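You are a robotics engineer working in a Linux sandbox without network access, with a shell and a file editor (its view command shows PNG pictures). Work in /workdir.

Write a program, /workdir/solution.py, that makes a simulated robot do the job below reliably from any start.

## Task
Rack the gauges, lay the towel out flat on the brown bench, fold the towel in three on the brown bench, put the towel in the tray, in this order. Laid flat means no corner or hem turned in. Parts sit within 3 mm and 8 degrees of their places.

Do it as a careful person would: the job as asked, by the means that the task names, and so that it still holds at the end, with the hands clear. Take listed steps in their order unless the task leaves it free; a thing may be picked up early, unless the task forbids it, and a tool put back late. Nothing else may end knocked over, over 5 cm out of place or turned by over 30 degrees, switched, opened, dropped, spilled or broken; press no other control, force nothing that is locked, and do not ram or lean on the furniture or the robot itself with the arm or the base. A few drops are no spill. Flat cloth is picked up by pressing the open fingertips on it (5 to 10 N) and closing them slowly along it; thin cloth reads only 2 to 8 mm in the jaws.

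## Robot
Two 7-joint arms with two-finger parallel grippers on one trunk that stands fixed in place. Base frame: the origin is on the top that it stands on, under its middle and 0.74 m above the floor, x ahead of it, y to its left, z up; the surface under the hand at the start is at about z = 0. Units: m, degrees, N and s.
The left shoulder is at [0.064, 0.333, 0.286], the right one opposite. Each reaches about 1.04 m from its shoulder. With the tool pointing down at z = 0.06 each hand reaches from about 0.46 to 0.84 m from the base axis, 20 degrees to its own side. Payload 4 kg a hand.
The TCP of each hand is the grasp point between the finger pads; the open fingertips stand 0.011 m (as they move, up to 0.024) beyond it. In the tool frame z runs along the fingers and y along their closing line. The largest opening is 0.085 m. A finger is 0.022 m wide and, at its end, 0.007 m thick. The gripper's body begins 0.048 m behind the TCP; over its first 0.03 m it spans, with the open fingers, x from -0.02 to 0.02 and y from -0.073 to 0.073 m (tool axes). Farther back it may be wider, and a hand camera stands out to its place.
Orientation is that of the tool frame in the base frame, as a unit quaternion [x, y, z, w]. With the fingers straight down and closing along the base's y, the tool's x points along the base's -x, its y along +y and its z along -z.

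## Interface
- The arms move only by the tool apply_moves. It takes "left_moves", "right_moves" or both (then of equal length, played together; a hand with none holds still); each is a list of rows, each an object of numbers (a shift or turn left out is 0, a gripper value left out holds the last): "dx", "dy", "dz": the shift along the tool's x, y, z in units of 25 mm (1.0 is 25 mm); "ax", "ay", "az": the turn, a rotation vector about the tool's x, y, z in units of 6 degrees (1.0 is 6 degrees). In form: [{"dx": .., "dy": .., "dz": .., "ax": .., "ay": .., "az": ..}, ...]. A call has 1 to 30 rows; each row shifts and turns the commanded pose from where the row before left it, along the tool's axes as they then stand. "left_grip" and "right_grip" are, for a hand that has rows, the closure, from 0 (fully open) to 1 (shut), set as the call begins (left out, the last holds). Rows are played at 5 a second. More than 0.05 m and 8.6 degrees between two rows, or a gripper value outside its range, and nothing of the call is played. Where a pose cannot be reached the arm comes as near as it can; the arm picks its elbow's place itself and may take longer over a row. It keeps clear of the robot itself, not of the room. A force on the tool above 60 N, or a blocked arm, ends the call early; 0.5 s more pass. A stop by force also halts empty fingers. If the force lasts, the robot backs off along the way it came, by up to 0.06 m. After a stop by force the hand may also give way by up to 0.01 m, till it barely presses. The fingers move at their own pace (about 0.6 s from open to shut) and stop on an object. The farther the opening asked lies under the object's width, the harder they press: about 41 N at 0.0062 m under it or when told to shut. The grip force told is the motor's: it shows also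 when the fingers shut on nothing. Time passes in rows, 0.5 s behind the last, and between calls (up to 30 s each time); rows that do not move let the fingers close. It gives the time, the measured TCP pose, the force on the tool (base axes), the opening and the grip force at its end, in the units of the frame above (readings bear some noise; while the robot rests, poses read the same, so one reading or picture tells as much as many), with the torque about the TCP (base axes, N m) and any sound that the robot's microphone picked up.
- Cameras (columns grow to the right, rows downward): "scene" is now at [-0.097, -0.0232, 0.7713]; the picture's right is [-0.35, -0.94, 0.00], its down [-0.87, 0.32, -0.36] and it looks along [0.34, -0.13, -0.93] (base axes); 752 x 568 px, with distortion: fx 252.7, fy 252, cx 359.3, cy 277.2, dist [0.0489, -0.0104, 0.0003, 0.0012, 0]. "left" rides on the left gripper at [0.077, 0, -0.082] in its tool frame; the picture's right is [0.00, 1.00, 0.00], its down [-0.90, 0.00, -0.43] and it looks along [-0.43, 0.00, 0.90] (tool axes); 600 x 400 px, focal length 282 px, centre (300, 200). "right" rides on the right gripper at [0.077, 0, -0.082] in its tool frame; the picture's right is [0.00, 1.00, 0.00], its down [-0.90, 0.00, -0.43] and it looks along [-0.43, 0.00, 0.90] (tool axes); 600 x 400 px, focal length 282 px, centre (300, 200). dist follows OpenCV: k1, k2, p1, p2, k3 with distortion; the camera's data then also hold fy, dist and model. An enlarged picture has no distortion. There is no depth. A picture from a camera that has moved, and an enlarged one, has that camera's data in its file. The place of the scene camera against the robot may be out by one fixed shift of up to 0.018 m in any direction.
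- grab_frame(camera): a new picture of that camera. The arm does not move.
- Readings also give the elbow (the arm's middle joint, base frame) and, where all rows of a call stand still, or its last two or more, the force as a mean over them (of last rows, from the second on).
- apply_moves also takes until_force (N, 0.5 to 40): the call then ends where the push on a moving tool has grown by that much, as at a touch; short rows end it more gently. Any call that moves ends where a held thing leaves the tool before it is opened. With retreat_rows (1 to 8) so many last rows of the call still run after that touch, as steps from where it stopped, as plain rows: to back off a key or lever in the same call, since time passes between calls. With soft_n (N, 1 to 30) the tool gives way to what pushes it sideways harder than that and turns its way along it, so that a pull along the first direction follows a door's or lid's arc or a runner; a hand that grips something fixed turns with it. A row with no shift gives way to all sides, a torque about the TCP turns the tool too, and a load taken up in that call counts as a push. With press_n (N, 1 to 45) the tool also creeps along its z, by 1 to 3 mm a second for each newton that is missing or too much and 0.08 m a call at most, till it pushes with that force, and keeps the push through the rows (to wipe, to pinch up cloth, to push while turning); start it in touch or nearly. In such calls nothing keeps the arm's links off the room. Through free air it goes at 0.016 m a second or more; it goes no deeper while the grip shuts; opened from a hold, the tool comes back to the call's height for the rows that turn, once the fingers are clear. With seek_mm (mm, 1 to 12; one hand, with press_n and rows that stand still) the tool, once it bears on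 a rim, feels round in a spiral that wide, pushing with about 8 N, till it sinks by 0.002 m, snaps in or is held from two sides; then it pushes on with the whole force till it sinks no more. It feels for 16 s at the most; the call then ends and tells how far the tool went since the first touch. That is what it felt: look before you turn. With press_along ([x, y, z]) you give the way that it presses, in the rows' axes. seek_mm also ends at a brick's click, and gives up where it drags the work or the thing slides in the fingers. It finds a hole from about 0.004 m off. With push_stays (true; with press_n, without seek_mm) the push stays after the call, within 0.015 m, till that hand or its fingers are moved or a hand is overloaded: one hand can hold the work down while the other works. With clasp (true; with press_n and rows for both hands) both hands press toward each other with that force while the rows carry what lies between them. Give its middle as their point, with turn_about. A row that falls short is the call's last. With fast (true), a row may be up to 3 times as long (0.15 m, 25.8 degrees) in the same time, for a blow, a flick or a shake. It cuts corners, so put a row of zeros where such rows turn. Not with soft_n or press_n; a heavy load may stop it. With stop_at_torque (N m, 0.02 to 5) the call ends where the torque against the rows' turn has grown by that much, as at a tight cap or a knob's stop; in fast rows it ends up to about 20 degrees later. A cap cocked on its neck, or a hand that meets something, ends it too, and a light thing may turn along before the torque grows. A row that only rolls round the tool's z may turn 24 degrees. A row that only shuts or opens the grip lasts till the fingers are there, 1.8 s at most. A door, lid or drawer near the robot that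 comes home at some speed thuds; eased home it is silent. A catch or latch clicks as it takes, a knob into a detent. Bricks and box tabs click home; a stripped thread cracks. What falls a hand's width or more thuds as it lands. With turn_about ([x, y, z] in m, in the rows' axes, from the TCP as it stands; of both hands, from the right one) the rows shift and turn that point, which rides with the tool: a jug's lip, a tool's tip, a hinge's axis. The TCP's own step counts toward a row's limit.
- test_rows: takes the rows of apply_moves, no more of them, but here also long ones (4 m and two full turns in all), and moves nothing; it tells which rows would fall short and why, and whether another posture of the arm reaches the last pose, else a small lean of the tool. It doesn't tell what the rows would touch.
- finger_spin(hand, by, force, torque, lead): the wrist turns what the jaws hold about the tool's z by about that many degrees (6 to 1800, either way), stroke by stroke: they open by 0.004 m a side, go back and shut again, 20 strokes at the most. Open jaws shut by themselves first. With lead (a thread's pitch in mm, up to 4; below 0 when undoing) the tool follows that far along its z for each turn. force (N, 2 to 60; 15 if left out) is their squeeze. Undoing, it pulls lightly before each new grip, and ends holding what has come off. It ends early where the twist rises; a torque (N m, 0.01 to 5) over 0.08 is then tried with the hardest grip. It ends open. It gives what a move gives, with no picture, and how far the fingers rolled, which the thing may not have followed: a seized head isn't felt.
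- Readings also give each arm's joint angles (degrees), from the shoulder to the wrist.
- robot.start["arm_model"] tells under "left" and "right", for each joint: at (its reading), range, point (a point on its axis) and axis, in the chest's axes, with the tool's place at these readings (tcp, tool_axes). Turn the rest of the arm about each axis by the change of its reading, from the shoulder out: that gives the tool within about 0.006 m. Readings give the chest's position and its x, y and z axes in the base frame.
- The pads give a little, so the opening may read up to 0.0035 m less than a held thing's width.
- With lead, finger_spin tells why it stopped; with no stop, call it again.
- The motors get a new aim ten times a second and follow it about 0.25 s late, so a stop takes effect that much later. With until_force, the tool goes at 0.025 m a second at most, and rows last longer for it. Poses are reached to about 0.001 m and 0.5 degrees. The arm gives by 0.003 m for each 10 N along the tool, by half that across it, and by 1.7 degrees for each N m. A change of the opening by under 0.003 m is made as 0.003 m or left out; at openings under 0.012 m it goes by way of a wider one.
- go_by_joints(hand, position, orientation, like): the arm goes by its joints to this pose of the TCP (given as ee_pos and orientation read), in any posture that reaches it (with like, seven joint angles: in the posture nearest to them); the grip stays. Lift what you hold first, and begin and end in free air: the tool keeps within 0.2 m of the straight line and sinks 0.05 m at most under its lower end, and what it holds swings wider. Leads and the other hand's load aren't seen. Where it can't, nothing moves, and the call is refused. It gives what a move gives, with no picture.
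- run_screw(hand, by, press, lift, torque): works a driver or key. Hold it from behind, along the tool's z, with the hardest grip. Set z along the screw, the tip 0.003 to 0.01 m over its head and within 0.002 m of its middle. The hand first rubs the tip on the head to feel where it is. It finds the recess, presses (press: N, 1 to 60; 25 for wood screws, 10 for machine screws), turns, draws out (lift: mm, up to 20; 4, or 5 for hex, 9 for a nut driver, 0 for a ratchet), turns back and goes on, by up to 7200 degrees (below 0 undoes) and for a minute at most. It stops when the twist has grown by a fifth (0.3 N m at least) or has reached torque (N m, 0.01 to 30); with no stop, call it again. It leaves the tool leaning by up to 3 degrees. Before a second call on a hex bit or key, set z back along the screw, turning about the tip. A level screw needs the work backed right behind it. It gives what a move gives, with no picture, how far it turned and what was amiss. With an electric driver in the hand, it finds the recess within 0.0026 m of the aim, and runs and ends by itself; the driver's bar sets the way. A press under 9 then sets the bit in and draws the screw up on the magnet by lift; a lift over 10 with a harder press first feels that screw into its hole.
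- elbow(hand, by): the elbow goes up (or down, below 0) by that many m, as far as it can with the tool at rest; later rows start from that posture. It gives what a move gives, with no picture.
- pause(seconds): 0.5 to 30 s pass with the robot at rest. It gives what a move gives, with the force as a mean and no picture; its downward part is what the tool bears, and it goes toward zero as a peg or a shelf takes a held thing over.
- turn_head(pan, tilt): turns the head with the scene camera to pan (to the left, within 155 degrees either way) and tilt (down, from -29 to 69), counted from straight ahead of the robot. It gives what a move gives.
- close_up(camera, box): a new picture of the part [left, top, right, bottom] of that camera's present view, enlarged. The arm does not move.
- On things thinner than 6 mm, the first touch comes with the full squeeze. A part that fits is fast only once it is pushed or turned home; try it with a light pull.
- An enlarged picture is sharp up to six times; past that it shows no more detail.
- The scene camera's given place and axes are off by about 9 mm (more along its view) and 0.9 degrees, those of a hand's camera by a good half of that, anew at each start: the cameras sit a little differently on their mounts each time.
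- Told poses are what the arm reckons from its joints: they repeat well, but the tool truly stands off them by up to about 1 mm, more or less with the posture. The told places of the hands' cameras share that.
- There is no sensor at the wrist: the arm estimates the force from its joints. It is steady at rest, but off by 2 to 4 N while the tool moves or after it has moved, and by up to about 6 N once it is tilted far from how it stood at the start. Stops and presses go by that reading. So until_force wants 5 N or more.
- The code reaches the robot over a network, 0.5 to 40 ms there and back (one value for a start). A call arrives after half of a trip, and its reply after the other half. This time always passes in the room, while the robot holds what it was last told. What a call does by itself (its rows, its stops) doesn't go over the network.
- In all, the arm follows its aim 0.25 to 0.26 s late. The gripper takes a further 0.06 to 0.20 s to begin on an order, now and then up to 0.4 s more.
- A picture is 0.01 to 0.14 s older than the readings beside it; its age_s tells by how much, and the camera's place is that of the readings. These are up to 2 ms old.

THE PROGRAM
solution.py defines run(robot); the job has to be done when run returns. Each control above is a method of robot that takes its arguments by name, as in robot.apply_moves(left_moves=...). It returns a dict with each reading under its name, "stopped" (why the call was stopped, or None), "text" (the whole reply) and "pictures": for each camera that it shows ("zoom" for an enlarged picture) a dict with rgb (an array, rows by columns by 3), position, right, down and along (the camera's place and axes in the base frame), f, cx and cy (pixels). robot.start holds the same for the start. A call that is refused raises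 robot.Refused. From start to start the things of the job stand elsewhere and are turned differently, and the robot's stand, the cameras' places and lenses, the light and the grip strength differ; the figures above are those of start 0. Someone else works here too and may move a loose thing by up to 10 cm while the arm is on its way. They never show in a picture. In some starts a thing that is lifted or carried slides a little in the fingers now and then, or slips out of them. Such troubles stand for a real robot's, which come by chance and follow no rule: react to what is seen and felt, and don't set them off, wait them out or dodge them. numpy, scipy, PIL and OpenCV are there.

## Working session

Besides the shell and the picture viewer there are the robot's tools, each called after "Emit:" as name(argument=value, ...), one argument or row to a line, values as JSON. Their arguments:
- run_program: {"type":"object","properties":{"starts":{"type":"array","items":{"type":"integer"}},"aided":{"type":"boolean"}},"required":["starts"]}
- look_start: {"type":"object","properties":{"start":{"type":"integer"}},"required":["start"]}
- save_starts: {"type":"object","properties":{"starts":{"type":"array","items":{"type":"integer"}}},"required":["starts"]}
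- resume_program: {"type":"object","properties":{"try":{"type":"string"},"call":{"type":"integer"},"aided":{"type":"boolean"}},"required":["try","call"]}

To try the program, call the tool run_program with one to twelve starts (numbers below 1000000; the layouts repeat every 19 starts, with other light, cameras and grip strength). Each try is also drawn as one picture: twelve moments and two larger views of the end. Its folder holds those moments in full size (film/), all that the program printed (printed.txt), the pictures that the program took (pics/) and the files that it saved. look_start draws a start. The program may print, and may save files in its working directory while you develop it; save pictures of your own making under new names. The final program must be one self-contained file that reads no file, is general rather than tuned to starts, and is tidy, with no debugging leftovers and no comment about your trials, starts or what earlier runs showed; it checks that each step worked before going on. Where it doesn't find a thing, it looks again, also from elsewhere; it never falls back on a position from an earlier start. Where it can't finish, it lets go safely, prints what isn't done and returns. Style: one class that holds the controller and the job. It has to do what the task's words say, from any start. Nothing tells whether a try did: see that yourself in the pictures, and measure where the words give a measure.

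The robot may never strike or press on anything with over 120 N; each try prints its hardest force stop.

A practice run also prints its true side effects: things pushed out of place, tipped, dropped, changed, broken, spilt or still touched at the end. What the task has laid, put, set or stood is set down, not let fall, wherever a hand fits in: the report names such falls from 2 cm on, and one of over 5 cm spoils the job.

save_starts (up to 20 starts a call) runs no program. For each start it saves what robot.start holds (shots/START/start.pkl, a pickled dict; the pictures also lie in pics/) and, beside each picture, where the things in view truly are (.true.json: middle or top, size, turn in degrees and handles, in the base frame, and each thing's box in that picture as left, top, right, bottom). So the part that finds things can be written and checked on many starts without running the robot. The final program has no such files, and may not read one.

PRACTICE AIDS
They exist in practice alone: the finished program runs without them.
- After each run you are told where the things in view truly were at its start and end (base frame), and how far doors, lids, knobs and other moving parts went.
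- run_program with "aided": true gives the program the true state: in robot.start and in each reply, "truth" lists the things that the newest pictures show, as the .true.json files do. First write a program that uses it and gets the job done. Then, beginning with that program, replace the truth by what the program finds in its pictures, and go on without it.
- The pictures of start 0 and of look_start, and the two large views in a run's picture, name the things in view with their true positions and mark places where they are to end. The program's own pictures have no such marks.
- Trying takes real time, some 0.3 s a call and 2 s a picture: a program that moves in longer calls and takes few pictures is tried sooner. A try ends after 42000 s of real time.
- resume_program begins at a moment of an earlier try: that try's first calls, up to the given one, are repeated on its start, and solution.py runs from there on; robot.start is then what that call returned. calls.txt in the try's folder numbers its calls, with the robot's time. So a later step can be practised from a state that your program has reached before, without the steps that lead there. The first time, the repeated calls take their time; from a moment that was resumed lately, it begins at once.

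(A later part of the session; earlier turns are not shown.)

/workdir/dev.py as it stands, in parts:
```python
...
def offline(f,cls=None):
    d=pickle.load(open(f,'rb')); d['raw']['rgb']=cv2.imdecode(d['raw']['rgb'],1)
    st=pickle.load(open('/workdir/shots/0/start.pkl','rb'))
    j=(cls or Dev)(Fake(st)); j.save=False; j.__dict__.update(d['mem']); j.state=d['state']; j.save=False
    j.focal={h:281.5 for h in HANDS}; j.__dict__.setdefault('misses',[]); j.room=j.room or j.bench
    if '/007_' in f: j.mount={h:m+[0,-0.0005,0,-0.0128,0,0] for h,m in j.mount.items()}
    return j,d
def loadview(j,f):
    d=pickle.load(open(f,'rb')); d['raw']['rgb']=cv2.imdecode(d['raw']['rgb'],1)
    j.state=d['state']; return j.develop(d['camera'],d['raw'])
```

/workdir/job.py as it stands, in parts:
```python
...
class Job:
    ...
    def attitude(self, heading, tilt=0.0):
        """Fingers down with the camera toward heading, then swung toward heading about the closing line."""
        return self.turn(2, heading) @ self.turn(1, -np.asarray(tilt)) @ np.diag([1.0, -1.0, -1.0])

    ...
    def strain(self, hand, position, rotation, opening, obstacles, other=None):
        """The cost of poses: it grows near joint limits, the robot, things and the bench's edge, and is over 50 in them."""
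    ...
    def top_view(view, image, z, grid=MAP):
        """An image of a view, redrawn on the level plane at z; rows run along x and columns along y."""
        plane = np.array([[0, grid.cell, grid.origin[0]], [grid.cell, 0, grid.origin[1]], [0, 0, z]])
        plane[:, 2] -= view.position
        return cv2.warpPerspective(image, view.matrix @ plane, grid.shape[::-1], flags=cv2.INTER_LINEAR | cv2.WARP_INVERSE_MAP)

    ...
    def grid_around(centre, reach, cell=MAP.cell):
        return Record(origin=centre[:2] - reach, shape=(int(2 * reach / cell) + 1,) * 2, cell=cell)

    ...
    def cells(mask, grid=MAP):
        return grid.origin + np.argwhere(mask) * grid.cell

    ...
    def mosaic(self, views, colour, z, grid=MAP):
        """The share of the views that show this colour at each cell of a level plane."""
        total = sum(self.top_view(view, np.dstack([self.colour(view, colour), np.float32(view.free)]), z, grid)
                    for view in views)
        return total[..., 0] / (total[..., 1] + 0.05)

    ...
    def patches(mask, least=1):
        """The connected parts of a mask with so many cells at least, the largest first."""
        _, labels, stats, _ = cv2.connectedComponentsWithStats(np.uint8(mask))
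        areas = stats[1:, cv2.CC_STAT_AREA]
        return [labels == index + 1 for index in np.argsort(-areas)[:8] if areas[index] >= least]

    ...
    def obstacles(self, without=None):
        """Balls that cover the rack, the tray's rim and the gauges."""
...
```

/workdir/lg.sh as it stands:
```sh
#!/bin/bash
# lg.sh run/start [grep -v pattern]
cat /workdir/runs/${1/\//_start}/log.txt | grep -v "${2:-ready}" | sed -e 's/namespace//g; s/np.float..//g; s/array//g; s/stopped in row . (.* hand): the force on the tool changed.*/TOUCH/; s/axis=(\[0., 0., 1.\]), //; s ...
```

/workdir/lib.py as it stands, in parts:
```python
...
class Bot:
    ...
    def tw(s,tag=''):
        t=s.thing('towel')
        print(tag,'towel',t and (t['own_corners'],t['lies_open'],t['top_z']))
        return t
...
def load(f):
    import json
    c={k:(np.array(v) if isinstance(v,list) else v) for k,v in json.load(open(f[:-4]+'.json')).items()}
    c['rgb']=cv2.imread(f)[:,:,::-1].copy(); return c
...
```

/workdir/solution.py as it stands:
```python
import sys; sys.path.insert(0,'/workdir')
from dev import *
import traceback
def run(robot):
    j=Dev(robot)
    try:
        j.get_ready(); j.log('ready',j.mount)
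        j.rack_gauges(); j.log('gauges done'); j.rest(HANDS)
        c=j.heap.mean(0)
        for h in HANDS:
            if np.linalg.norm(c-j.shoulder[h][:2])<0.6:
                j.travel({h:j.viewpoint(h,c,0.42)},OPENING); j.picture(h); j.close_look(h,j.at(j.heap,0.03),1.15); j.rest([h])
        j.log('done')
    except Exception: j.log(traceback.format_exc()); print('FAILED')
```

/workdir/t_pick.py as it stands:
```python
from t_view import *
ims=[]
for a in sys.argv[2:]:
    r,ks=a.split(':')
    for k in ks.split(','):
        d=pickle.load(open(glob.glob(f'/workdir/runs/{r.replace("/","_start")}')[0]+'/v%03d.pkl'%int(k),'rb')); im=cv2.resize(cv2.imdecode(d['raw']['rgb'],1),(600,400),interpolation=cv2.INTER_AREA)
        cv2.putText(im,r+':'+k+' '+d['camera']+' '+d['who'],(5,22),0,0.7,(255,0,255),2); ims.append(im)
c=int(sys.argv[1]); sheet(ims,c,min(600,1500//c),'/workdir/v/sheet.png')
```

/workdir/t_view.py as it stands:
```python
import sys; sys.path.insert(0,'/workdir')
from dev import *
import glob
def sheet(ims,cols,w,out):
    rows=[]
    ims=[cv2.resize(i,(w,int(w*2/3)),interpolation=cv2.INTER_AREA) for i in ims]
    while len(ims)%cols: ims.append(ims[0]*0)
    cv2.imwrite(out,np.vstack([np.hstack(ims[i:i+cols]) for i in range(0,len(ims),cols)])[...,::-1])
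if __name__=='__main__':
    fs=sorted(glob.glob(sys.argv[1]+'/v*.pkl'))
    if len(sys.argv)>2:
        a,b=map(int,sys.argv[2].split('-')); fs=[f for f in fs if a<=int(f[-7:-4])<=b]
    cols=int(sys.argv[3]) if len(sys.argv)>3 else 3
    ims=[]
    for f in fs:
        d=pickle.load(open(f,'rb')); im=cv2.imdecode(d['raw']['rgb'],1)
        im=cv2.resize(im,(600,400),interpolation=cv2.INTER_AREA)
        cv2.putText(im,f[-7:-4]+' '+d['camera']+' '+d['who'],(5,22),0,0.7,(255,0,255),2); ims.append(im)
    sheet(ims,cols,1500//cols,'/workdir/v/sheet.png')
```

View /workdir/v/sheet.png

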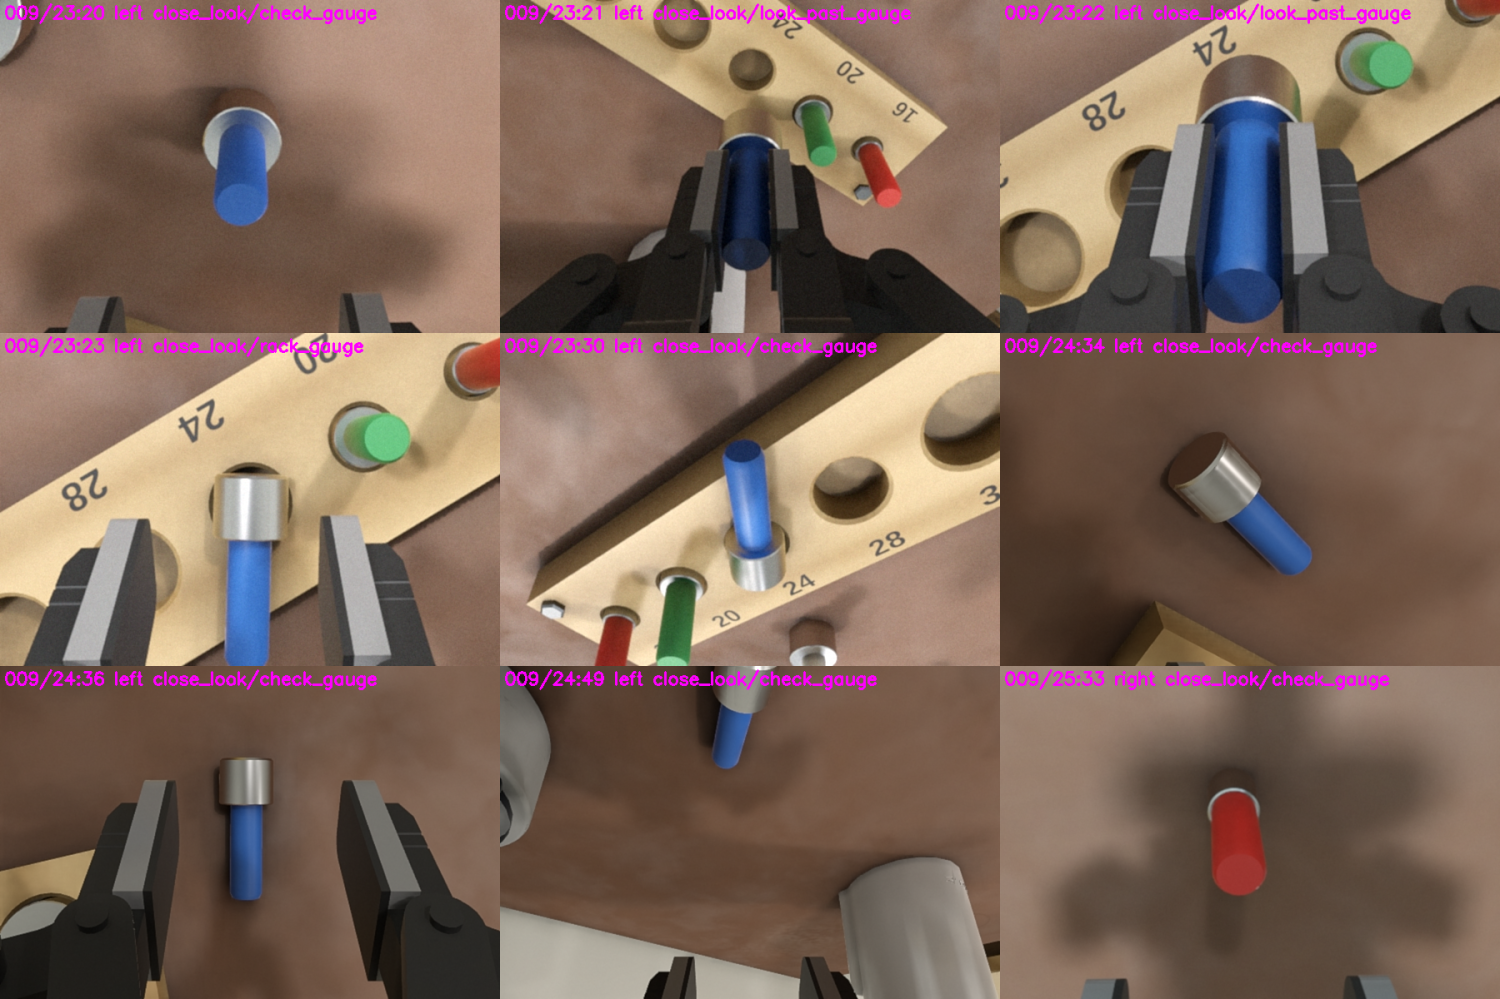

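```bash
cd /workdir && cat t_held.py | head -30; grep -h "held \[" runs/009_start*/log.txt | awk '{print $NF, $(NF-1), $(NF-2)}' | sort | awk '{printf "%s|", $0} END {print ""}'; for s in 27 29 35; do echo "=== $s"; W=150 ./lg.sh 009/$s "ready\|gripped\|hole \|^ " | tail -n +2 | awk 'length<400' | head -70 | cut -d' ' -f1,3- ; done | grep -v "down.*TOUCH" | head -120
```

```text
from dev import *
import glob
from t_view import sheet
from t_find import crop
ims=[]
TR={0:(0.235+0.0,-0.6528,90),3:(0.235,-0.3028,90),16:(0.215,0.2033,270),10:(-0.0130,-0.2735,45)}
for s in (0,3,10,16):
  for f in sorted(glob.glob(f'runs/008_start{s}/v*.pkl')):
    d=pickle.load(open(f,'rb'))
    if 'sight_hole' not in d['who']: continue
    j,d=offline(f); v=loadview(j,f); h=v.camera; P,R=j.pose(h)
    n=min([n for n in GAUGES if n not in j.racked],key=lambda n:np.linalg.norm(j.hole(n)[:2]-j.in_hand(h).base[:2]))
    mid=j.held[0]+0.04*j.held[1]
    def held(t):
        ax=np.stack([np.sin(t[:,2]),0*t[:,2],-np.cos(t[:,2])],-1); return P+(np.stack([t[:,0],t[:,3],t[:,1]],-1)-0.04*ax)@R.T, ax@R.T
    st=[mid[0],mid[2],np.arctan2(j.held[1][0],-j.held[1][2]),0]
    fit,sc=j.search(lambda t,r:j.edge_score(v,j.gauge_outline(n,*held(t),v,True),r,False),st,[.002,.003,.04,.0007],0.0015,250)
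    b,a=held(fit[None]); g=Record(base=b[0],axis=a[0]); b0=held(np.array([st]))[0][0]
    out=j.rack_outline()-[HOLES[n],HOLE_LINE,0]
    hf,hs=j.fit_outline([v],lambda t:j.laid(out,t),[*j.hole(n)[:2],j.rack.angle],[.003,.003,.01],0.002)
    true=np.array(TR[s][:2])+(HOLES[n]-HOLES['red'])*j.unit(TR[s][2]*DEG)
    Rh=j.attitude(j.bearing(R[:,0]))
    print(s,f[-7:-4],h[0],n[:3],'held d',((g.base-b0)@Rh*1000).round(1),round((fit[2]-st[2])/DEG,1),round(sc,2),'hole',(j.at(hf[:2]-true,0.)@Rh*1000).round(1)[:2],round(hs,2))
    ims.append(crop(j,[Record(**{**vars(v),'free':v.free*0+1})],n,g,f'{s} {f[-7:-4]} {sc:.2f}',True))
sheet(ims[:24],6,250,'v/sheet2.png')
1 0.48 0.008|1 0.5 -0.02|1 0.5 -0.039|1 0.51 -0.013|1 0.51 0.009|1 0.52 -0.015|1 0.52 -0.025|1 0.52 -0.075|1 0.53 -0.014|1 0.53 -0.016|1 0.53 -0.018|1 0.53 -0.029|1 0.53 -0.037|1 0.53 -0.068|1 0.54 -0.008|1 0.54 -0.026|1 0.54 -0.038|1 0.54 -0.048|1 0.54 0.004|1 0.55 -0.01|1 0.55 -0.019|1 0.55 -0.038|1 0.55 -0.046|1 0.55 -0.066|1 0.55 0.035|1 0.56 -0.027|1 0.56 -0.086|1 0.57 -0.005|1 0.57 -0.01|1 0.57 -0.012|1 0.57 -0.023|1 0.57 -0.025|1 0.57 -0.026|1 0.57 -0.034|1 0.57 -0.055|1 0.58 -0.026|1 0.58 -0.039|1 0.58 0.01|1 0.58 0.029|1 0.59 -0.004|1 0.59 -0.013|1 0.59 -0.021|1 0.59 -0.034|1 0.59 -0.056|1 0.59 0.229|1 0.6 -0.024|1 0.6 -0.038|1 0.6 -0.04|1 0.6 -0.043|1 0.61 -0.027|1 0.61 -0.031|1 0.61 -0.086|1 0.61 0.002|1 0.62 -0.02|1 0.62 -0.026|1 0.62 -0.063|1 0.63 -0.01|1 0.63 -0.024|1 0.64 -0.014|1 0.64 -0.021|1 0.64 -0.028|1 0.64 -0.03|1 0.64 -0.053|1 0.65 -0.028|1 0.66 -0.008|1 0.66 0.033|1 0.67 -0.023|1 0.67 -0.048|1 0.68 -0.024|1 0.68 -0.034|1 0.7 -0.133|3 0.49 -0.007|3 0.56 -0.098|3 0.57 -0.07|3 0.58 -0.11|3 0.62 -0.072|5 0.3 0.374|5 0.36 0.048|5 0.37 -0.314|5 0.38 -0.244|5 0.42 -0.582|5 0.46 0.476|5 0.49 -0.01|
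=== 27
[45s v12] seen (base=([ 0.357, -0.290, 0. ]), score=(0.502))
[52s v13] held [-0.002 -0.000 0.000] [[-0.002 -0.001]] -0.019 0.55 1
[57s v14] racked? green [-0.006 -0.000 0. ] 0.44
[57s v14] take red left [-55.469 55.028 67.164 0. 57.807 -55.469] 0.0
[64s v16] seen (base=([ 0.402, -0.178 , 0. ]), score=(0.460))
[75s v17] held [-0.003 -0.000 0.002] [[-0.001 -0.000]] -0.008 0.54 1
[81s v18] racked? red [-0.006 -0.001 0. ] 0.5
[98s v22] take red left [-74.067 70.774 27.432 0. 81.793 45.932] 0.0
[112s v24] seen (base=([ 0.232, -0.359 , 0.02 ]), score=(0.331))
[112s v24] take blue right [ -4.569 39.229 113.329 -28.946 44.857 -33.255] -24.0
[124s v26] seen (base=([ 0.391, -0.469, 0. ]), score=(0.527))
[132s v27] held [-0.001 -0.001 0.000] [[-0.000 -0.000]] -0.039 0.5 1
[137s v28] racked? blue [-0.005 -0.001 0. ] 0.5
[137s v28] take white left [-47.941 43.950 92.869 0. 43.18 -47.941] 0.0
[143s v30] seen (base=([ 0.402, -0.050, 0. ]), score=(0.591))
[149s v30] !! stopped in row 2 (left hand): the held thing left the tool
[149s v30] take orange right [-29.134 31.146 127.701 -2.521 33.099 -4.378] -12.0
[156s v32] seen (base=([ 0.284, -0.467, 0. ]), score=(0.550))
[165s v33] held [-0.001 -0.000 0.003] [[ 0.000 -0.001 ]] -0.098 0.56 3
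[170s v34] racked? orange [-0.004 -0.001 0. ] 0.55
[170s v34] take black left [-57.315 39.889 102.537 0. 37.573 -57.315] 0.0
[177s v36] seen (base=([ 0.308, -0.058, 0. ]), score=(0.597))
[184s v37] held [-0.001 -0.000 0.002] [[0.000 0.000]] -0.026 0.57 1
[189s v38] racked? black [-0.005 -0.001 0. ] 0.64
[189s v38] take red left [-75.948 71.260 26.325 0. 82.414 -53.448] 0.0
[194s v40] seen (base=([ 0.241, -0.355 , 0.02 ]), score=(0.350))
[203s v41] held [-0.010 -0.000 0.020] [[0.001 0.004]] -0.07 0.57 3
[206s v42] held [-0.000 -0.000 -0.001] [[-0.000 0.000]] 0.035 0.55 1
[224s v42] !! stopped in row 2 (left hand): it sank and bears again, or is held from two sides
[224s v43] held [ 0.004 -0.000 -0.006] [[ 0.000 -0.001]] -0.007 0.49 3
[224s v43] seek [-0.005 -0.002 -0.007] [0.3 0. 0.8] None
[226s v44] racked? red [-0.006 -0.002 0. ] 0.47
[245s v48] take white left [-47.969 49.675 79.503 0. 50.821 42.030] 0.0
[254s v50] seen (base=([ 0.426, -0.077, 0.013]), axis=([ 0.547, -0.835 , -0.059 ]), score=(0.504))
[254s v50] take white right [ 5.386 54.028 94.772 41.005 60.019 -148.077] 39.999
[268s v52] seen (base=([ 0.424 , -0.075, 0.002]), axis=([ 0.559, -0.816, 0.144]), score=(0.403))
[284s v53] held [ 0.007 0.000 -0.011] [[ 0.001 -0.001]] -0.314 0.37 5
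[294s v53] !! stopped in row 2 (right hand): it sank and bears again, or is held from two sides
[294s v54] held [ 0.005 -0.000 -0.009] [[ 0.001 -0.001]] -0.244 0.38 5
[294s v54] seek [ 0.001 -0.001 0.013 ] [ 1.4 -1.4 -2. ] None
[296s v55] held [-0.019 0.001 0.009] [[-0.012 -0.001]] 0.374 0.3 5
[311s v55] !! stopped in row 2 (right hand): it sank and bears again, or is held from two sides
[311s v56] held [-0.022 -0.001 0.029] [[-0.007 0.005]] 0.048 0.36 5
[311s v56] seek [-0.005 -0.000 -0.002] [-0.6 -0.4 -0.4] None
[313s v57] racked? white [-0.004 -0.001 0. ] 0.41
[313s v57] take red left [-71.807 59.431 54.409 -6.281 55.476 28.770] 12.0
[322s v59] seen (base=([ 0.236 , -0.358, 0.02 ]), score=(0.348))
[322s v59] take red left [-76.476 58.951 55.495 2.306 53.718 -10.148] 12.0
[324s v61] seen (base=([ 0.236, -0.358, 0.02 ]), score=(0.358))
[331s v62] held [-0.012 -0.000 0.020] [[0.000 0.001]] -0.072 0.62 3
[344s v62] !! stopped in row 2 (left hand): it sank and bears again, or is held from two sides
[344s v63] held [-0.012 -0.000 0.001] [[-0.009 0.004]] 0.229 0.59 1
[344s v63] seek [ 0.003 -0.008 0.013 ] [0.4 0.3 0.9] None
[347s v64] held [-0.006 -0.000 0.013] [[ 0.003 -0.001 ]] -0.11 0.58 3
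[349s v65] held [ 0.000 -0.000 0. ] [[ 0.000 -0.000]] -0.005 0.57 1
[359s v65] !! stopped in row 2 (left hand): it sank and bears again, or is held from two sides
[359s v66] held [ 0.000 -0.000 -0.000] [[ 0.000 -0.000]] -0.01 0.55 1
[359s v66] seek [-0.002 0.003 -0.009] [-0.2 -0.2 2.3] None
[361s v67] racked? red [-0.006 -0.001 0. ] 0.52
[361s v67] gauges done
=== 29
[35s v10] seen (base=([ 0.182, -0.146, 0. ]), score=(0.555))
[47s v11] held [ 0.000 -0.000 -0.001] [[-0.000 -0.000]] -0.053 0.64 1
[52s v12] racked? red [-0.009 0.004 0. ] 0.19
[72s v15] take red right [127.193 38.918 135.858 -0.279 47.223 -0.038] -42.0
[83s v17] seen (base=([ 0.007, -0.323, 0.007]), axis=([-0.371, 0.854, 0.363]), score=(0.402))
[83s v17] take green right [ 16.240 47.134 111.084 -10.259 63.325 -5.668] -42.0
[83s v17] seen False
[83s v17] take blue right [ 56.843 37.863 134.111 -60.448 37.339 -12.543] -34.0
[95s v19] seen (base=([ 0.326, -0.215, 0. ]), score=(0.643))
[103s v20] held [ 0.000 -0.000 0.001] [[0.000 0.000]] -0.133 0.7 1
[108s v21] racked? blue [-0.004 -0.000 0. ] 0.5
[108s v21] take white right [ -4.803 37.944 133.563 -16.422 42.075 -4.281] -34.0
[114s v23] seen (base=([ 0.191, -0.402, 0. ]), score=(0.571))
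[123s v24] held [-0.000 0.000 -0.001] [[-0.000 -0.001 ]] 0.01 0.58 1
[128s v25] racked? white [-0.004 -0.001 0. ] 0.47
[128s v25] take black right [ 32.334 30.021 131.000 0.943 30.972 1.475] -12.0
[131s v27] seen (base=([ 0.265, -0.191, 0. ]), score=(0.641))
[138s v28] held [-0.001 0.000 0.000] [[-0.000 -0.001]] -0.023 0.67 1
[143s v29] racked? black [-0.003 -0.001 0. ] 0.57
[143s v29] take orange right [ 28.695 37.846 134.231 -7.371 41.844 -1.812] -34.0
[147s v31] seen (base=([ 0.181, -0.291, 0. ]), score=(0.575))
[154s v31] take orange right [ 11.709 37.800 134.554 3.542 41.628 0.842] -34.0
[155s v32] seen None
[168s v35] take orange right [ 28.539 35.508 124.523 -0.855 43.963 -0.718] -24.0
[173s v37] seen (base=([ 0.255, -0.225, 0. ]), score=(0.567))
[180s v38] held [-0.000 0.000 -0.001] [[-0.001 -0.001]] -0.026 0.54 1
[186s v39] racked? orange [-0.003 -0.000 0. ] 0.52
[186s v39] take red right [127.213 38.927 135.766 -0.260 47.306 -0.036] -42.0
[186s v39] !! refused go_by_joints it found no way there; nothing moved
[186s v39] seen False
[186s v39] take green right [ 16.284 47.140 111.062 -10.225 63.343 -5.653] -42.0
[190s v41] seen (base=([ 0.284, -0.311, 0. ]), score=(0.523))
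[199s v42] held [-0.000 -0.000 -0.000] [[-0.000 -0.000]] 0.033 0.66 1
[204s v43] racked? green [-0.005 -0.000 0. ] 0.56
[281s v58] Traceback (most recent call last):
RuntimeError: racked: red

=== 35
[49s v12] seen (base=([ 0.185, -0.157, 0. ]), score=(0.562))
[56s v12] take orange right [86.092 45.622 90.701 17.303 44.238 81.090] -12.0
[67s v14] seen (base=([0.043, 0.184, 0. ]), score=(0.586))
[67s v14] take red right [ 79.180 39.551 103.356 0. 37.091 116.680] 0.0
[70s v16] seen (base=([0.147 , 0.109, 0. ]), score=(0.488))
[77s v17] held [-0.002 0.000 0.003] [[-0.000 -0.001]] -0.068 0.53 1
[82s v18] racked? red [ 0.000 -0.004 0. ] 0.49
[82s v18] take white left [-79.678 34.846 114.936 0. 30.217 2.821] 0.0
[93s v20] seen (base=([ 0.134, -0.068, 0. ]), score=(0.584))
[100s v21] held [-0.001 0.000 0.002] [[-0. 0.000]] -0.012 0.57 1
[105s v22] racked? white [-0.001 -0.001 0. ] 0.46
[105s v22] take blue right [84.076 43.528 93.869 0. 42.602 84.076] 0.0
[114s v24] seen (base=([0.111, 0.166, 0. ]), score=(0.648))
[122s v25] held [-0.002 0.001 0.001] [[-0.001 -0.001]] -0.018 0.53 1
[127s v26] racked? blue [ 0.000 -0.004 0. ] 0.54
[127s v26] take green right [ 76.745 36.36 111.155 0. 32.484 114.245] 0.0
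[130s v28] seen (base=([0.157, 0.068, 0. ]), score=(0.546))
[137s v29] held [-0.001 0.000 0.001] [[-0.000 -0.000]] -0.026 0.58 1
[142s v30] racked? green [ 0.000 -0.004 0. ] 0.52
[142s v30] take black left [-75.588 43.597 93.706 0. 42.695 -68.088] 0.0
```

```bash
cd /workdir && python3 - <<'E'
import glob,pickle
a=[]
for s in (19,20,21,22,26,27,28):
    fs=sorted(glob.glob(f'runs/009_start{s}/v*.pkl')); a.append(f'009/{s}:{int(fs[-1][-7:-4])}')
fs=sorted(glob.glob(f'runs/009_start20/v*.pkl')); a.append(f'009/20:{int(fs[-2][-7:-4])}')
fs=sorted(glob.glob(f'runs/009_start19/v*.pkl')); a.append(f'009/19:{int(fs[-2][-7:-4])}')
import os; os.system('python3 t_pick.py 3 '+' '.join(a))
E
python3 -c "import mujoco" ; python3 -c "import numba"; which gcc g++ cc; python3 -c "import torch"; ls shots/0 shots/0/pics; python3 - <<'E'
import json,glob
for f in glob.glob('/workdir/shots/1/pics/*scene*.true.json'):
    for t in json.load(open(f)) if isinstance(json.load(open(f)),list) else json.load(open(f)).get('things',[]):
        if 'towel' in t['name'] or 'tray' in t['name']: print(t)
E
```

```text
shots/0:
pics
start.pkl

shots/0/pics:
000_left.json
000_left.png
000_left.true.json
000_right.json
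000_right.png
000_right.true.json
000_scene.json
000_scene.png
000_scene.true.json
{'name': 'towel', 'centre': [0.335, 0.159, 0.019], 'corners': [[0.491, 0.269, 0.005], [0.244, 0.233, 0.032], [0.231, 0.095, 0.009], [0.39, 0.071, 0.014]], 'top_z': 0.061, 'own_corners': [[0.37, 0.056, 0.003], [0.289, 0.147, 0.003], [0.303, 0.153, 0.061], [0.491, 0.269, 0.005]], 'lies_open': 0.33, 'box': [318, 188, 384, 267]}Traceback (most recent call last):
  File "<string>", line 1, in <module>
    import numba
ModuleNotFoundError: No module named 'numba'
which: no gcc in (/usr/local/sbin:/usr/local/bin:/usr/sbin:/usr/bin:/sbin:/bin)
which: no g++ in (/usr/local/sbin:/usr/local/bin:/usr/sbin:/usr/bin:/sbin:/bin)
which: no cc in (/usr/local/sbin:/usr/local/bin:/usr/sbin:/usr/bin:/sbin:/bin)
Traceback (most recent call last):
  File "<string>", line 1, in <module>
    import torch
ModuleNotFoundError: No module named 'torch'
```

View /workdir/v/sheet.png

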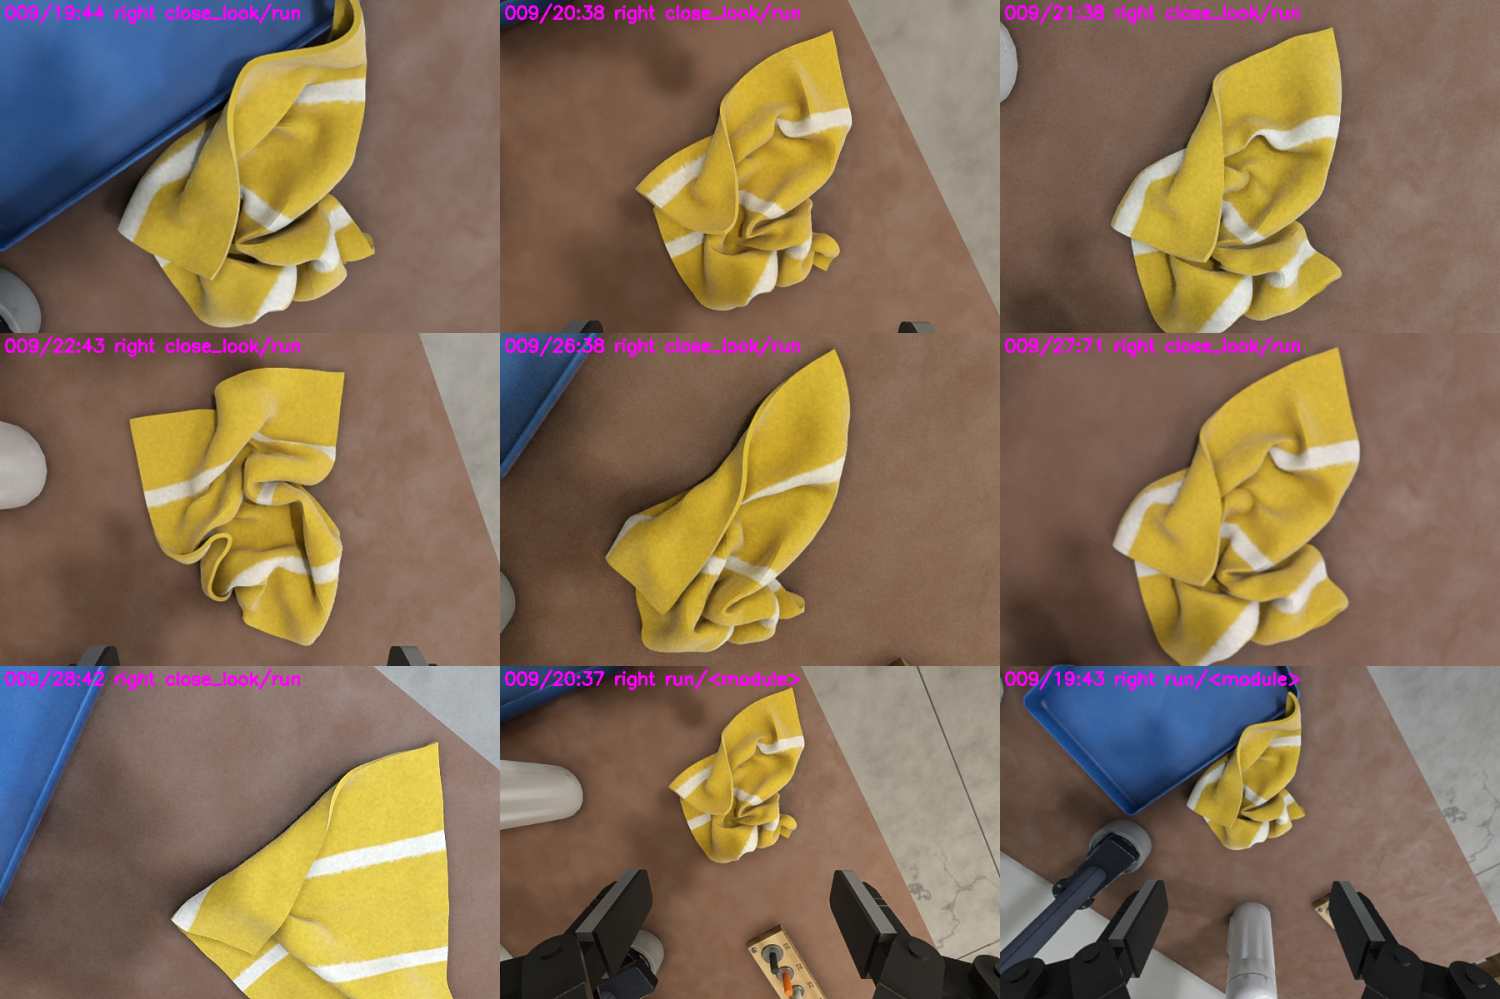

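```bash
cd /workdir && cat runs/006_start18/solution.py | head -80; cat runs/006_start18/printed.txt | cut -c1-250 | head -40; cat lib.py | grep -n "def " ; python3 - <<'E'
import json,glob,numpy as np
for s in range(19):
    T={}
    for f in glob.glob(f'/workdir/shots/{s}/pics/*.true.json'):
        d=json.load(open(f)); d=d if isinstance(d,list) else d['things']
        for t in d: T.setdefault(t['name'],t)
    tr=[t for n,t in T.items() if 'tray' in n]; tw=T.get('towel')
    print(s,{k:v for k,v in tr[0].items() if k not in('name','box')} if tr else None, tw and tw['own_corners'])
E
```

```text
import sys,os
sys.path.insert(0,'/workdir')
from lib import *
def run(robot):
    T0=time.time(); print('wall',time.ctime())
    b=Bot(robot); A=arms(robot)
    def both(y,z,step=0.04,x0=0.23,x1=0.485):
        b.move(left=([x1,y,z],down(180)),right=([x0,y,z],down(180)),step=step); b.st('left'); b.st('right'); b.tw()
    b.move(left=([0.485,0.36,0.47],down(180)),right=([0.23,0.22,0.47],down(180))); b.tw()
    b.move(left=([0.485,0.30,0.36],down(180)),right=([0.23,0.25,0.36],down(180))); b.tw()
    both(-0.02,0.045,0.03)
    b.call('apply_moves',left_moves=[{}]*2,right_moves=[{}]*2,left_grip=0.5,right_grip=0.5); b.tw()
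    b.move(left=([0.485,0.0,0.15],None),right=([0.23,-0.1,0.15],None))
    b.move(left=([0.5,0.45,0.35],None),right=([0.4,-0.35,0.3],None)); b.tw()
    b.zoom('scene',box_at(b.frame('scene'),[0.35,0.17,0.],90))
    print('wall',time.ctime(),time.time()-T0)
wall Tue Dec 29 10:27:20 2026
SHORT left 0.04420294107862051 [0.4785 0.3163 0.4686] ['right hand out of reach, approached as far as the arm can: row 5 (row 5: joint 6 at its end (1 is at the shoulder); short by 0.031 m and 0.0 degrees)']
SHORT right 0.060508594430874016 [0.2498 0.163  0.4655] ['right hand out of reach, approached as far as the arm can: row 5 (row 5: joint 6 at its end (1 is at the shoulder); short by 0.031 m and 0.0 degrees)']
 towel ([[0.47, 0.26, 0.075], [0.261, 0.102, 0.108], [0.275, 0.206, 0.421], [0.48, 0.317, 0.443]], 0.18, 0.467)
SHORT left 0.008491760712596686 [0.4889 0.3073 0.3581] []
SHORT right 0.006319018911191833 [0.2271 0.2444 0.3604] []
 towel ([[0.448, 0.287, 0.003], [0.197, 0.24, 0.007], [0.258, 0.275, 0.307], [0.49, 0.309, 0.333]], 0.17, 0.357)
SHORT left 0.007003570517957254 [ 0.49   -0.0169  0.0412] []
SHORT right 0.006585590330410803 [ 0.2236 -0.0196  0.0465] []
 #3 t=58.8 dt=67.4 left [0.49, -0.0169, 0.0412] F [-15.6, -0.7, 0.7] w 0.0044 39.1 
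 #3 t=58.8 dt=67.4 right [0.2236, -0.0196, 0.0465] F [13.8, -0.1, -1.1] w 0.0036 39.1 
 towel ([[0.445, 0.288, 0.003], [0.201, 0.236, 0.007], [0.256, 0.013, 0.008], [0.492, -0.015, 0.017]], 0.7, 0.04)
 towel ([[0.445, 0.288, 0.003], [0.201, 0.234, 0.004], [0.258, 0.018, 0.008], [0.523, -0.011, 0.002]], 0.72, 0.03)
SHORT left 0.012215154522149932 [0.4961 0.0022 0.1546] []
SHORT right 0.00820426718238749 [ 0.2219 -0.1007  0.1489] []
 towel ([[0.445, 0.288, 0.003], [0.201, 0.234, 0.004], [0.258, 0.018, 0.008], [0.523, -0.011, 0.002]], 0.72, 0.03)
wall Tue Dec 29 10:30:52 2026 212.85036301612854
4:def down(yaw=0., pitch=0.):
9:    def __init__(s,robot):
12:    def call(s,name,**k):
16:    def pos(s,h): return np.array(s.r[h+'_ee_pos'])
17:    def rot(s,h): return Rot.from_quat(s.r[h+'_orientation']).as_matrix()
18:    def rows(s,h,path):
24:    def line(s,p,R,q,Q,n):
27:    def move(s,step=0.04,grip={},**k):
35:    def play(s,paths,grip={},**k):
47:    def grip(s,h,w,n=1,**k):
49:    def st(s,h,tag=''):
51:    def thing(s,name):
54:    def tw(s,tag=''):
58:    def frame(s,cam):
60:    def zoom(s,cam,box):
62:def project(c,P):
67:def box_at(c,P,r):
71:    def __init__(s,m,chest):
75:    def fk(s,q):
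82:    def ik(s,p,R,q0,it=40):
92:def arms(robot):
96:def jump(b,A,h,p,R):
101:def load(f):
105:def topview(c,x0,x1,y0,y1,res,z=0.):
109:def back(c,uv,z=0.):
0 {'top': [0.262, 0.112, 0.004], 'size': [0.214, 0.344], 'yaw': 82.0} [[0.289, -0.18, 0.003], [0.206, -0.097, 0.003], [0.208, -0.097, 0.058], [0.407, 0.0, 0.049]]
1 None [[0.37, 0.056, 0.003], [0.289, 0.147, 0.003], [0.303, 0.153, 0.061], [0.491, 0.269, 0.005]]
2 None [[0.246, 0.004, 0.003], [0.176, 0.091, 0.003], [0.189, 0.087, 0.054], [0.367, 0.226, 0.003]]
3 {'centre': [0.168, 0.566, 0.018], 'size': [0.22, 0.35, 0.035], 'yaw': 80.0, 'tilt': 0, 'foot_top_z': [0.0, 0.035]} [[0.308, 0.087, 0.009], [0.26, 0.127, 0.003], [0.209, 0.314, 0.003], [0.434, 0.261, 0.004]]
4 {'top': [0.269, 0.564, 0.004], 'size': [0.214, 0.344], 'yaw': 103.0} [[0.219, 0.039, 0.008], [0.18, 0.145, 0.004], [0.176, 0.156, 0.033], [0.419, 0.21, 0.003]]
5 {'centre': [0.162, 0.563, 0.018], 'size': [0.22, 0.35, 0.035], 'yaw': 103.0, 'tilt': 0, 'foot_top_z': [0.0, 0.035]} [[0.322, 0.021, 0.003], [0.255, 0.09, 0.003], [0.264, 0.104, 0.065], [0.405, 0.258, 0.005]]
6 {'top': [0.284, 0.092, 0.004], 'size': [0.214, 0.344], 'yaw': 87.0} [[0.28, -0.195, 0.003], [0.222, -0.099, 0.003], [0.221, -0.089, 0.058], [0.447, -0.033, 0.003]]
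7 {'top': [0.297, 0.148, 0.004], 'size': [0.214, 0.344], 'yaw': 92.0} [[0.213, -0.253, 0.003], [0.165, -0.151, 0.003], [0.15, -0.147, 0.045], [0.406, -0.094, 0.003]]
8 {'top': [0.297, 0.519, 0.004], 'size': [0.214, 0.344], 'yaw': 104.0} [[0.244, -0.017, 0.003], [0.181, 0.073, 0.003], [0.19, 0.072, 0.052], [0.369, 0.205, 0.005]]
9 {'top': [0.279, 0.11, 0.004], 'size': [0.214, 0.344], 'yaw': 89.0} [[0.337, -0.302, 0.006], [0.267, -0.216, 0.003], [0.281, -0.205, 0.04], [0.464, -0.085, 0.003]]
10 {'top': [0.56, 0.242, 0.004], 'size': [0.214, 0.344], 'yaw': 48.0} [[0.261, -0.048, 0.003], [0.269, 0.055, 0.003], [0.264, 0.055, 0.056], [0.499, 0.032, 0.005]]
11 {'centre': [0.189, 0.54, 0.018], 'size': [0.22, 0.35, 0.035], 'yaw': 88.0, 'tilt': 0, 'foot_top_z': [0.0, 0.035]} [[0.349, 0.084, 0.003], [0.253, 0.148, 0.003], [0.259, 0.143, 0.067], [0.407, 0.325, 0.003]]
12 None [[0.32, 0.01, 0.003], [0.248, 0.082, 0.003], [0.237, 0.066, 0.073], [0.382, 0.249, 0.005]]
13 None [[0.283, 0.087, 0.003], [0.222, 0.184, 0.004], [0.219, 0.19, 0.04], [0.456, 0.273, 0.003]]
14 {'centre': [0.218, 0.555, 0.018], 'size': [0.22, 0.35, 0.035], 'yaw': 94.0, 'tilt': 0, 'foot_top_z': [0.0, 0.035]} [[0.279, 0.108, 0.003], [0.191, 0.164, 0.003], [0.142, 0.165, 0.027], [0.321, 0.347, 0.005]]
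15 {'centre': [0.191, 0.586, 0.018], 'size': [0.22, 0.35, 0.035], 'yaw': 100.0, 'tilt': 0, 'foot_top_z': [0.0, 0.035]} [[0.361, 0.034, 0.003], [0.279, 0.124, 0.003], [0.294, 0.122, 0.041], [0.483, 0.257, 0.003]]
16 {'centre': [0.162, -0.574, 0.018], 'size': [0.22, 0.35, 0.035], 'yaw': -109.0, 'tilt': 0, 'foot_top_z': [0.0, 0.035]} [[0.182, -0.248, 0.003], [0.269, -0.302, 0.003], [0.283, -0.29, 0.064], [0.163, -0.456, 0.005]]
17 {'centre': [0.256, 0.587, 0.018], 'size': [0.22, 0.35, 0.035], 'yaw': 93.0, 'tilt': 0, 'foot_top_z': [0.0, 0.035]} [[0.275, 0.134, 0.003], [0.2, 0.225, 0.003], [0.195, 0.241, 0.021], [0.403, 0.344, 0.003]]
18 None [[0.257, 0.029, 0.003], [0.202, 0.128, 0.004], [0.205, 0.133, 0.056], [0.436, 0.204, 0.003]]
```

```bash
cd /workdir && cat > t_top.py <<'E'
from dev import *
import glob
ims=[]
for s in (19,20,21,22,26,28):
    fs=sorted(glob.glob(f'runs/009_start{s}/v*.pkl')); j,d=offline(fs[-2]); v=loadview(j,fs[-2])
    y=j.mosaic([v],'yellow',0.003)>0.5; c=j.cells(j.patches(y)[0]).mean(0)
    g=j.grid_around(c,0.25,0.001); im=j.top_view(v,v.rgb,0.003,g)[::-1,::-1].copy(); ims.append(im[:500,:500])
    if s==28: print(c); np.save('v/t28.npy',im)
cv2.imwrite('v/sheet.png',np.vstack([np.hstack(ims[:3]),np.hstack(ims[3:])])[...,::-1])
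t=time.time(); P=np.tile([0.4,0.1,0.1],(2000,1)); R=j.attitude(np.random.rand(2000)*6); o=j.obstacles(); print(o.shape)
t=time.time(); j.strain('left',P,R,0.04,o); print((time.time()-t)/2000*1e6,'us')
E
python3 t_top.py
```

```text
[ 0.331 -0.287]
(168, 4)
121.83427810668945 us
```

View /workdir/v/sheet.png

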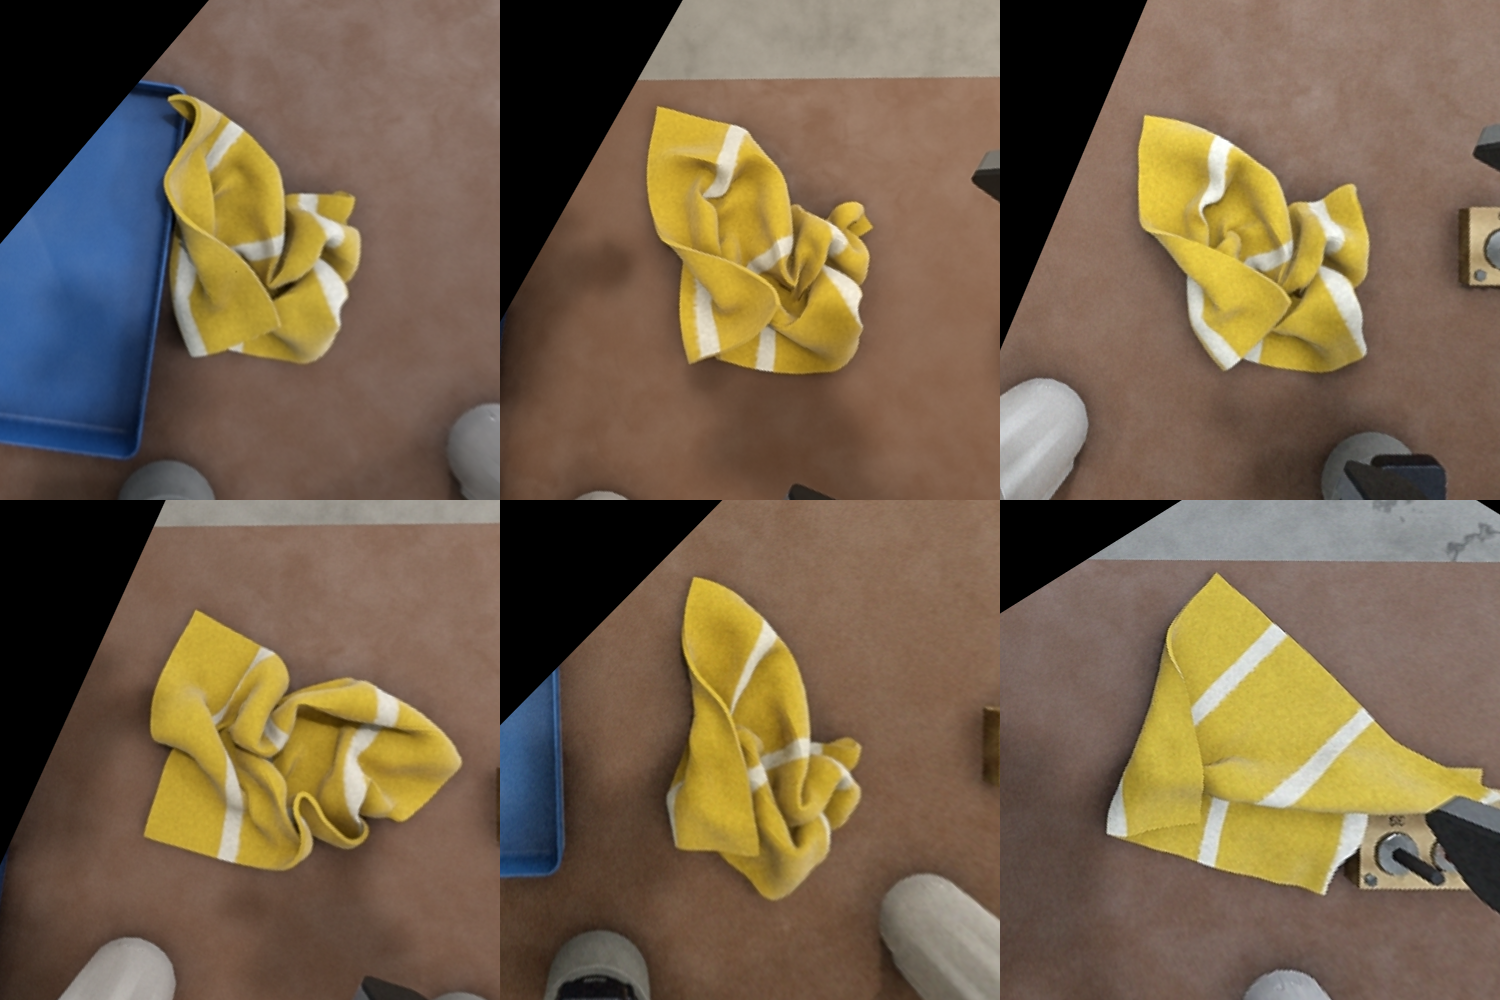

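```bash
cd /workdir && W=130 ./lg.sh 009/28 "ready\|hole \|down\|racked" | cut -d' ' -f1,3-; W=130 ./lg.sh 009/35 "ready\|hole \|down\|^ " | cut -d' ' -f1,3- | tail -n +22 | head -40;  python3 t_pick.py 3 009/28:11,12,13 009/23:17,21,41 009/35:13,14,11
```

```text
[35s v10] take black right [-34.283 45.201 97.329 1.488 61.443 2.227 ] -24.0
[44s v12] seen (base=([ 0.362, -0.527, 0. ]), score=(0.551))
[48s v12] gripped 0.0 [1.9 0.1 0.8] 26.6
[50s v12] take orange right [ -1.868 32.699 123.265 7.247 35.502 14.307] -12.0
[52s v14] seen (base=([ 0.353, -0.318, 0. ]), score=(0.574))
[57s v14] gripped 0.013 [0.3 1.6 1.4] 31.9
[60s v15] held [-0.000 -0.000 0. ] [[-0.000 -0.001]] -0.038 0.55 1
[65s v16] take white right [-42.537 44.276 93.908 6.316 52.890 20.660] -12.0
[69s v18] seen (base=([ 0.404, -0.613, 0. ]), score=(0.528))
[73s v18] gripped 0.013 [ 0.5 -0.1 0.7] 31.7
[77s v19] held [ 0.000 -0.000 -0.001] [[-0.000 -0.001]] -0.024 0.68 1
[82s v20] take green right [-52.191 42.697 95.820 0. 41.481 22.808] 0.0
[85s v22] seen (base=([ 0.360, -0.724, 0. ]), score=(0.508))
[90s v22] gripped 0.013 [ 0.2 -0.7 0.9] 32.3
[93s v23] held [-0.001 -0.000 0.000] [[-0.000 -0.001]] -0.03 0.64 1
[98s v24] take red right [ -2.265 32.645 135.196 3.608 36.123 1.867] -24.0
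[102s v26] seen (base=([ 0.228, -0.33 , 0. ]), score=(0.455))
[107s v26] gripped 0.013 [0. 1.5 1.6] 31.5
[111s v27] held [-0.002 -0.000 0.001 ] [[-0.001 -0.001]] -0.063 0.62 1
[116s v28] take blue right [ 16.712 28.443 128.965 0. 22.591 69.212] 0.0
[121s v30] seen (base=([ 0.367, -0.241, 0. ]), score=(0.561))
[126s v30] gripped 0.013 [ 1. -0.2 0. ] 31.9
[131s v31] held [-0.001 0.000 0.002] [[-0.000 -0.002 ]] -0.066 0.55 1
[136s v32] take black right [-45.332 42.302 104.890 17.755 53.684 23.968] -24.0
[140s v34] seen (base=([ 0.313, -0.599, 0. ]), score=(0.341))
[140s v34] take black right [-55.630 44.234 99.819 12.488 58.224 18.184] -24.0
[142s v36] seen (base=([ 0.314, -0.599, 0. ]), score=(0.525))
[147s v36] gripped 0.013 [-0.3 0. 0.1] 31.9
[150s v37] held [ 0.000 -0.000 0. ] [[ 0.000 -0.001]] -0.086 0.61 1
[155s v38] gauges done
[169s v42] done
[130s v28] seen (base=([0.157, 0.068, 0. ]), score=(0.546))
[134s v28] gripped 0.014 [-1. 0.2 -1.2] 34.2
[137s v29] held [-0.001 0.000 0.001] [[-0.000 -0.000]] -0.026 0.58 1
[142s v30] racked? green [ 0.000 -0.004 0. ] 0.52
[142s v30] take black left [-75.588 43.597 93.706 0. 42.695 -68.088] 0.0
[155s v32] seen (base=([ 0.146, -0.119, 0. ]), score=(0.458))
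[155s v32] take black left [-79.083 39.590 103.264 0. 37.145 -79.083] 0.0
[157s v34] seen (base=([ 0.146 , -0.120, 0. ]), score=(0.557))
[162s v34] gripped 0.013 [-1.2 0.1 3.2] 34.1
[164s v35] held [-0.001 0.000 0.002] [[0.000 0.000]] -0.008 0.66 1
[169s v36] racked? black [-0.002 -0.001 0. ] 0.62
[169s v36] take orange right [84.704 44.683 92.947 17.642 43.276 79.216] -12.0
[180s v38] seen (base=([0.042, 0.184, 0. ]), score=(0.572))
[184s v38] gripped 0.014 [-0.8 0.8 -0.9] 34.1
[186s v38] !! stopped in row 2 (right hand): the held thing left the tool
[186s v38] take orange right [ 85.432 42.512 98.183 18.833 35.566 100.421] -12.0
[187s v38] !! joints stopped (right hand): the held thing left the tool
[188s v40] seen (base=([0.043, 0.183, 0. ]), score=(0.577))
[192s v40] gripped 0.013 [-0.6 -0.3 -1.2] 33.1
[194s v40] !! stopped in row 2 (right hand): the held thing left the tool
[194s v40] take orange right [ 91.792 44.558 91.442 0. 43.999 129.292] 0.0
[198s v42] seen (base=([0.035, 0.155, 0.028]), axis=([-0.380, -0.887, -0.258]), score=(0.375))
[375s v77] Traceback (most recent call last):
RuntimeError: racked: orange
```

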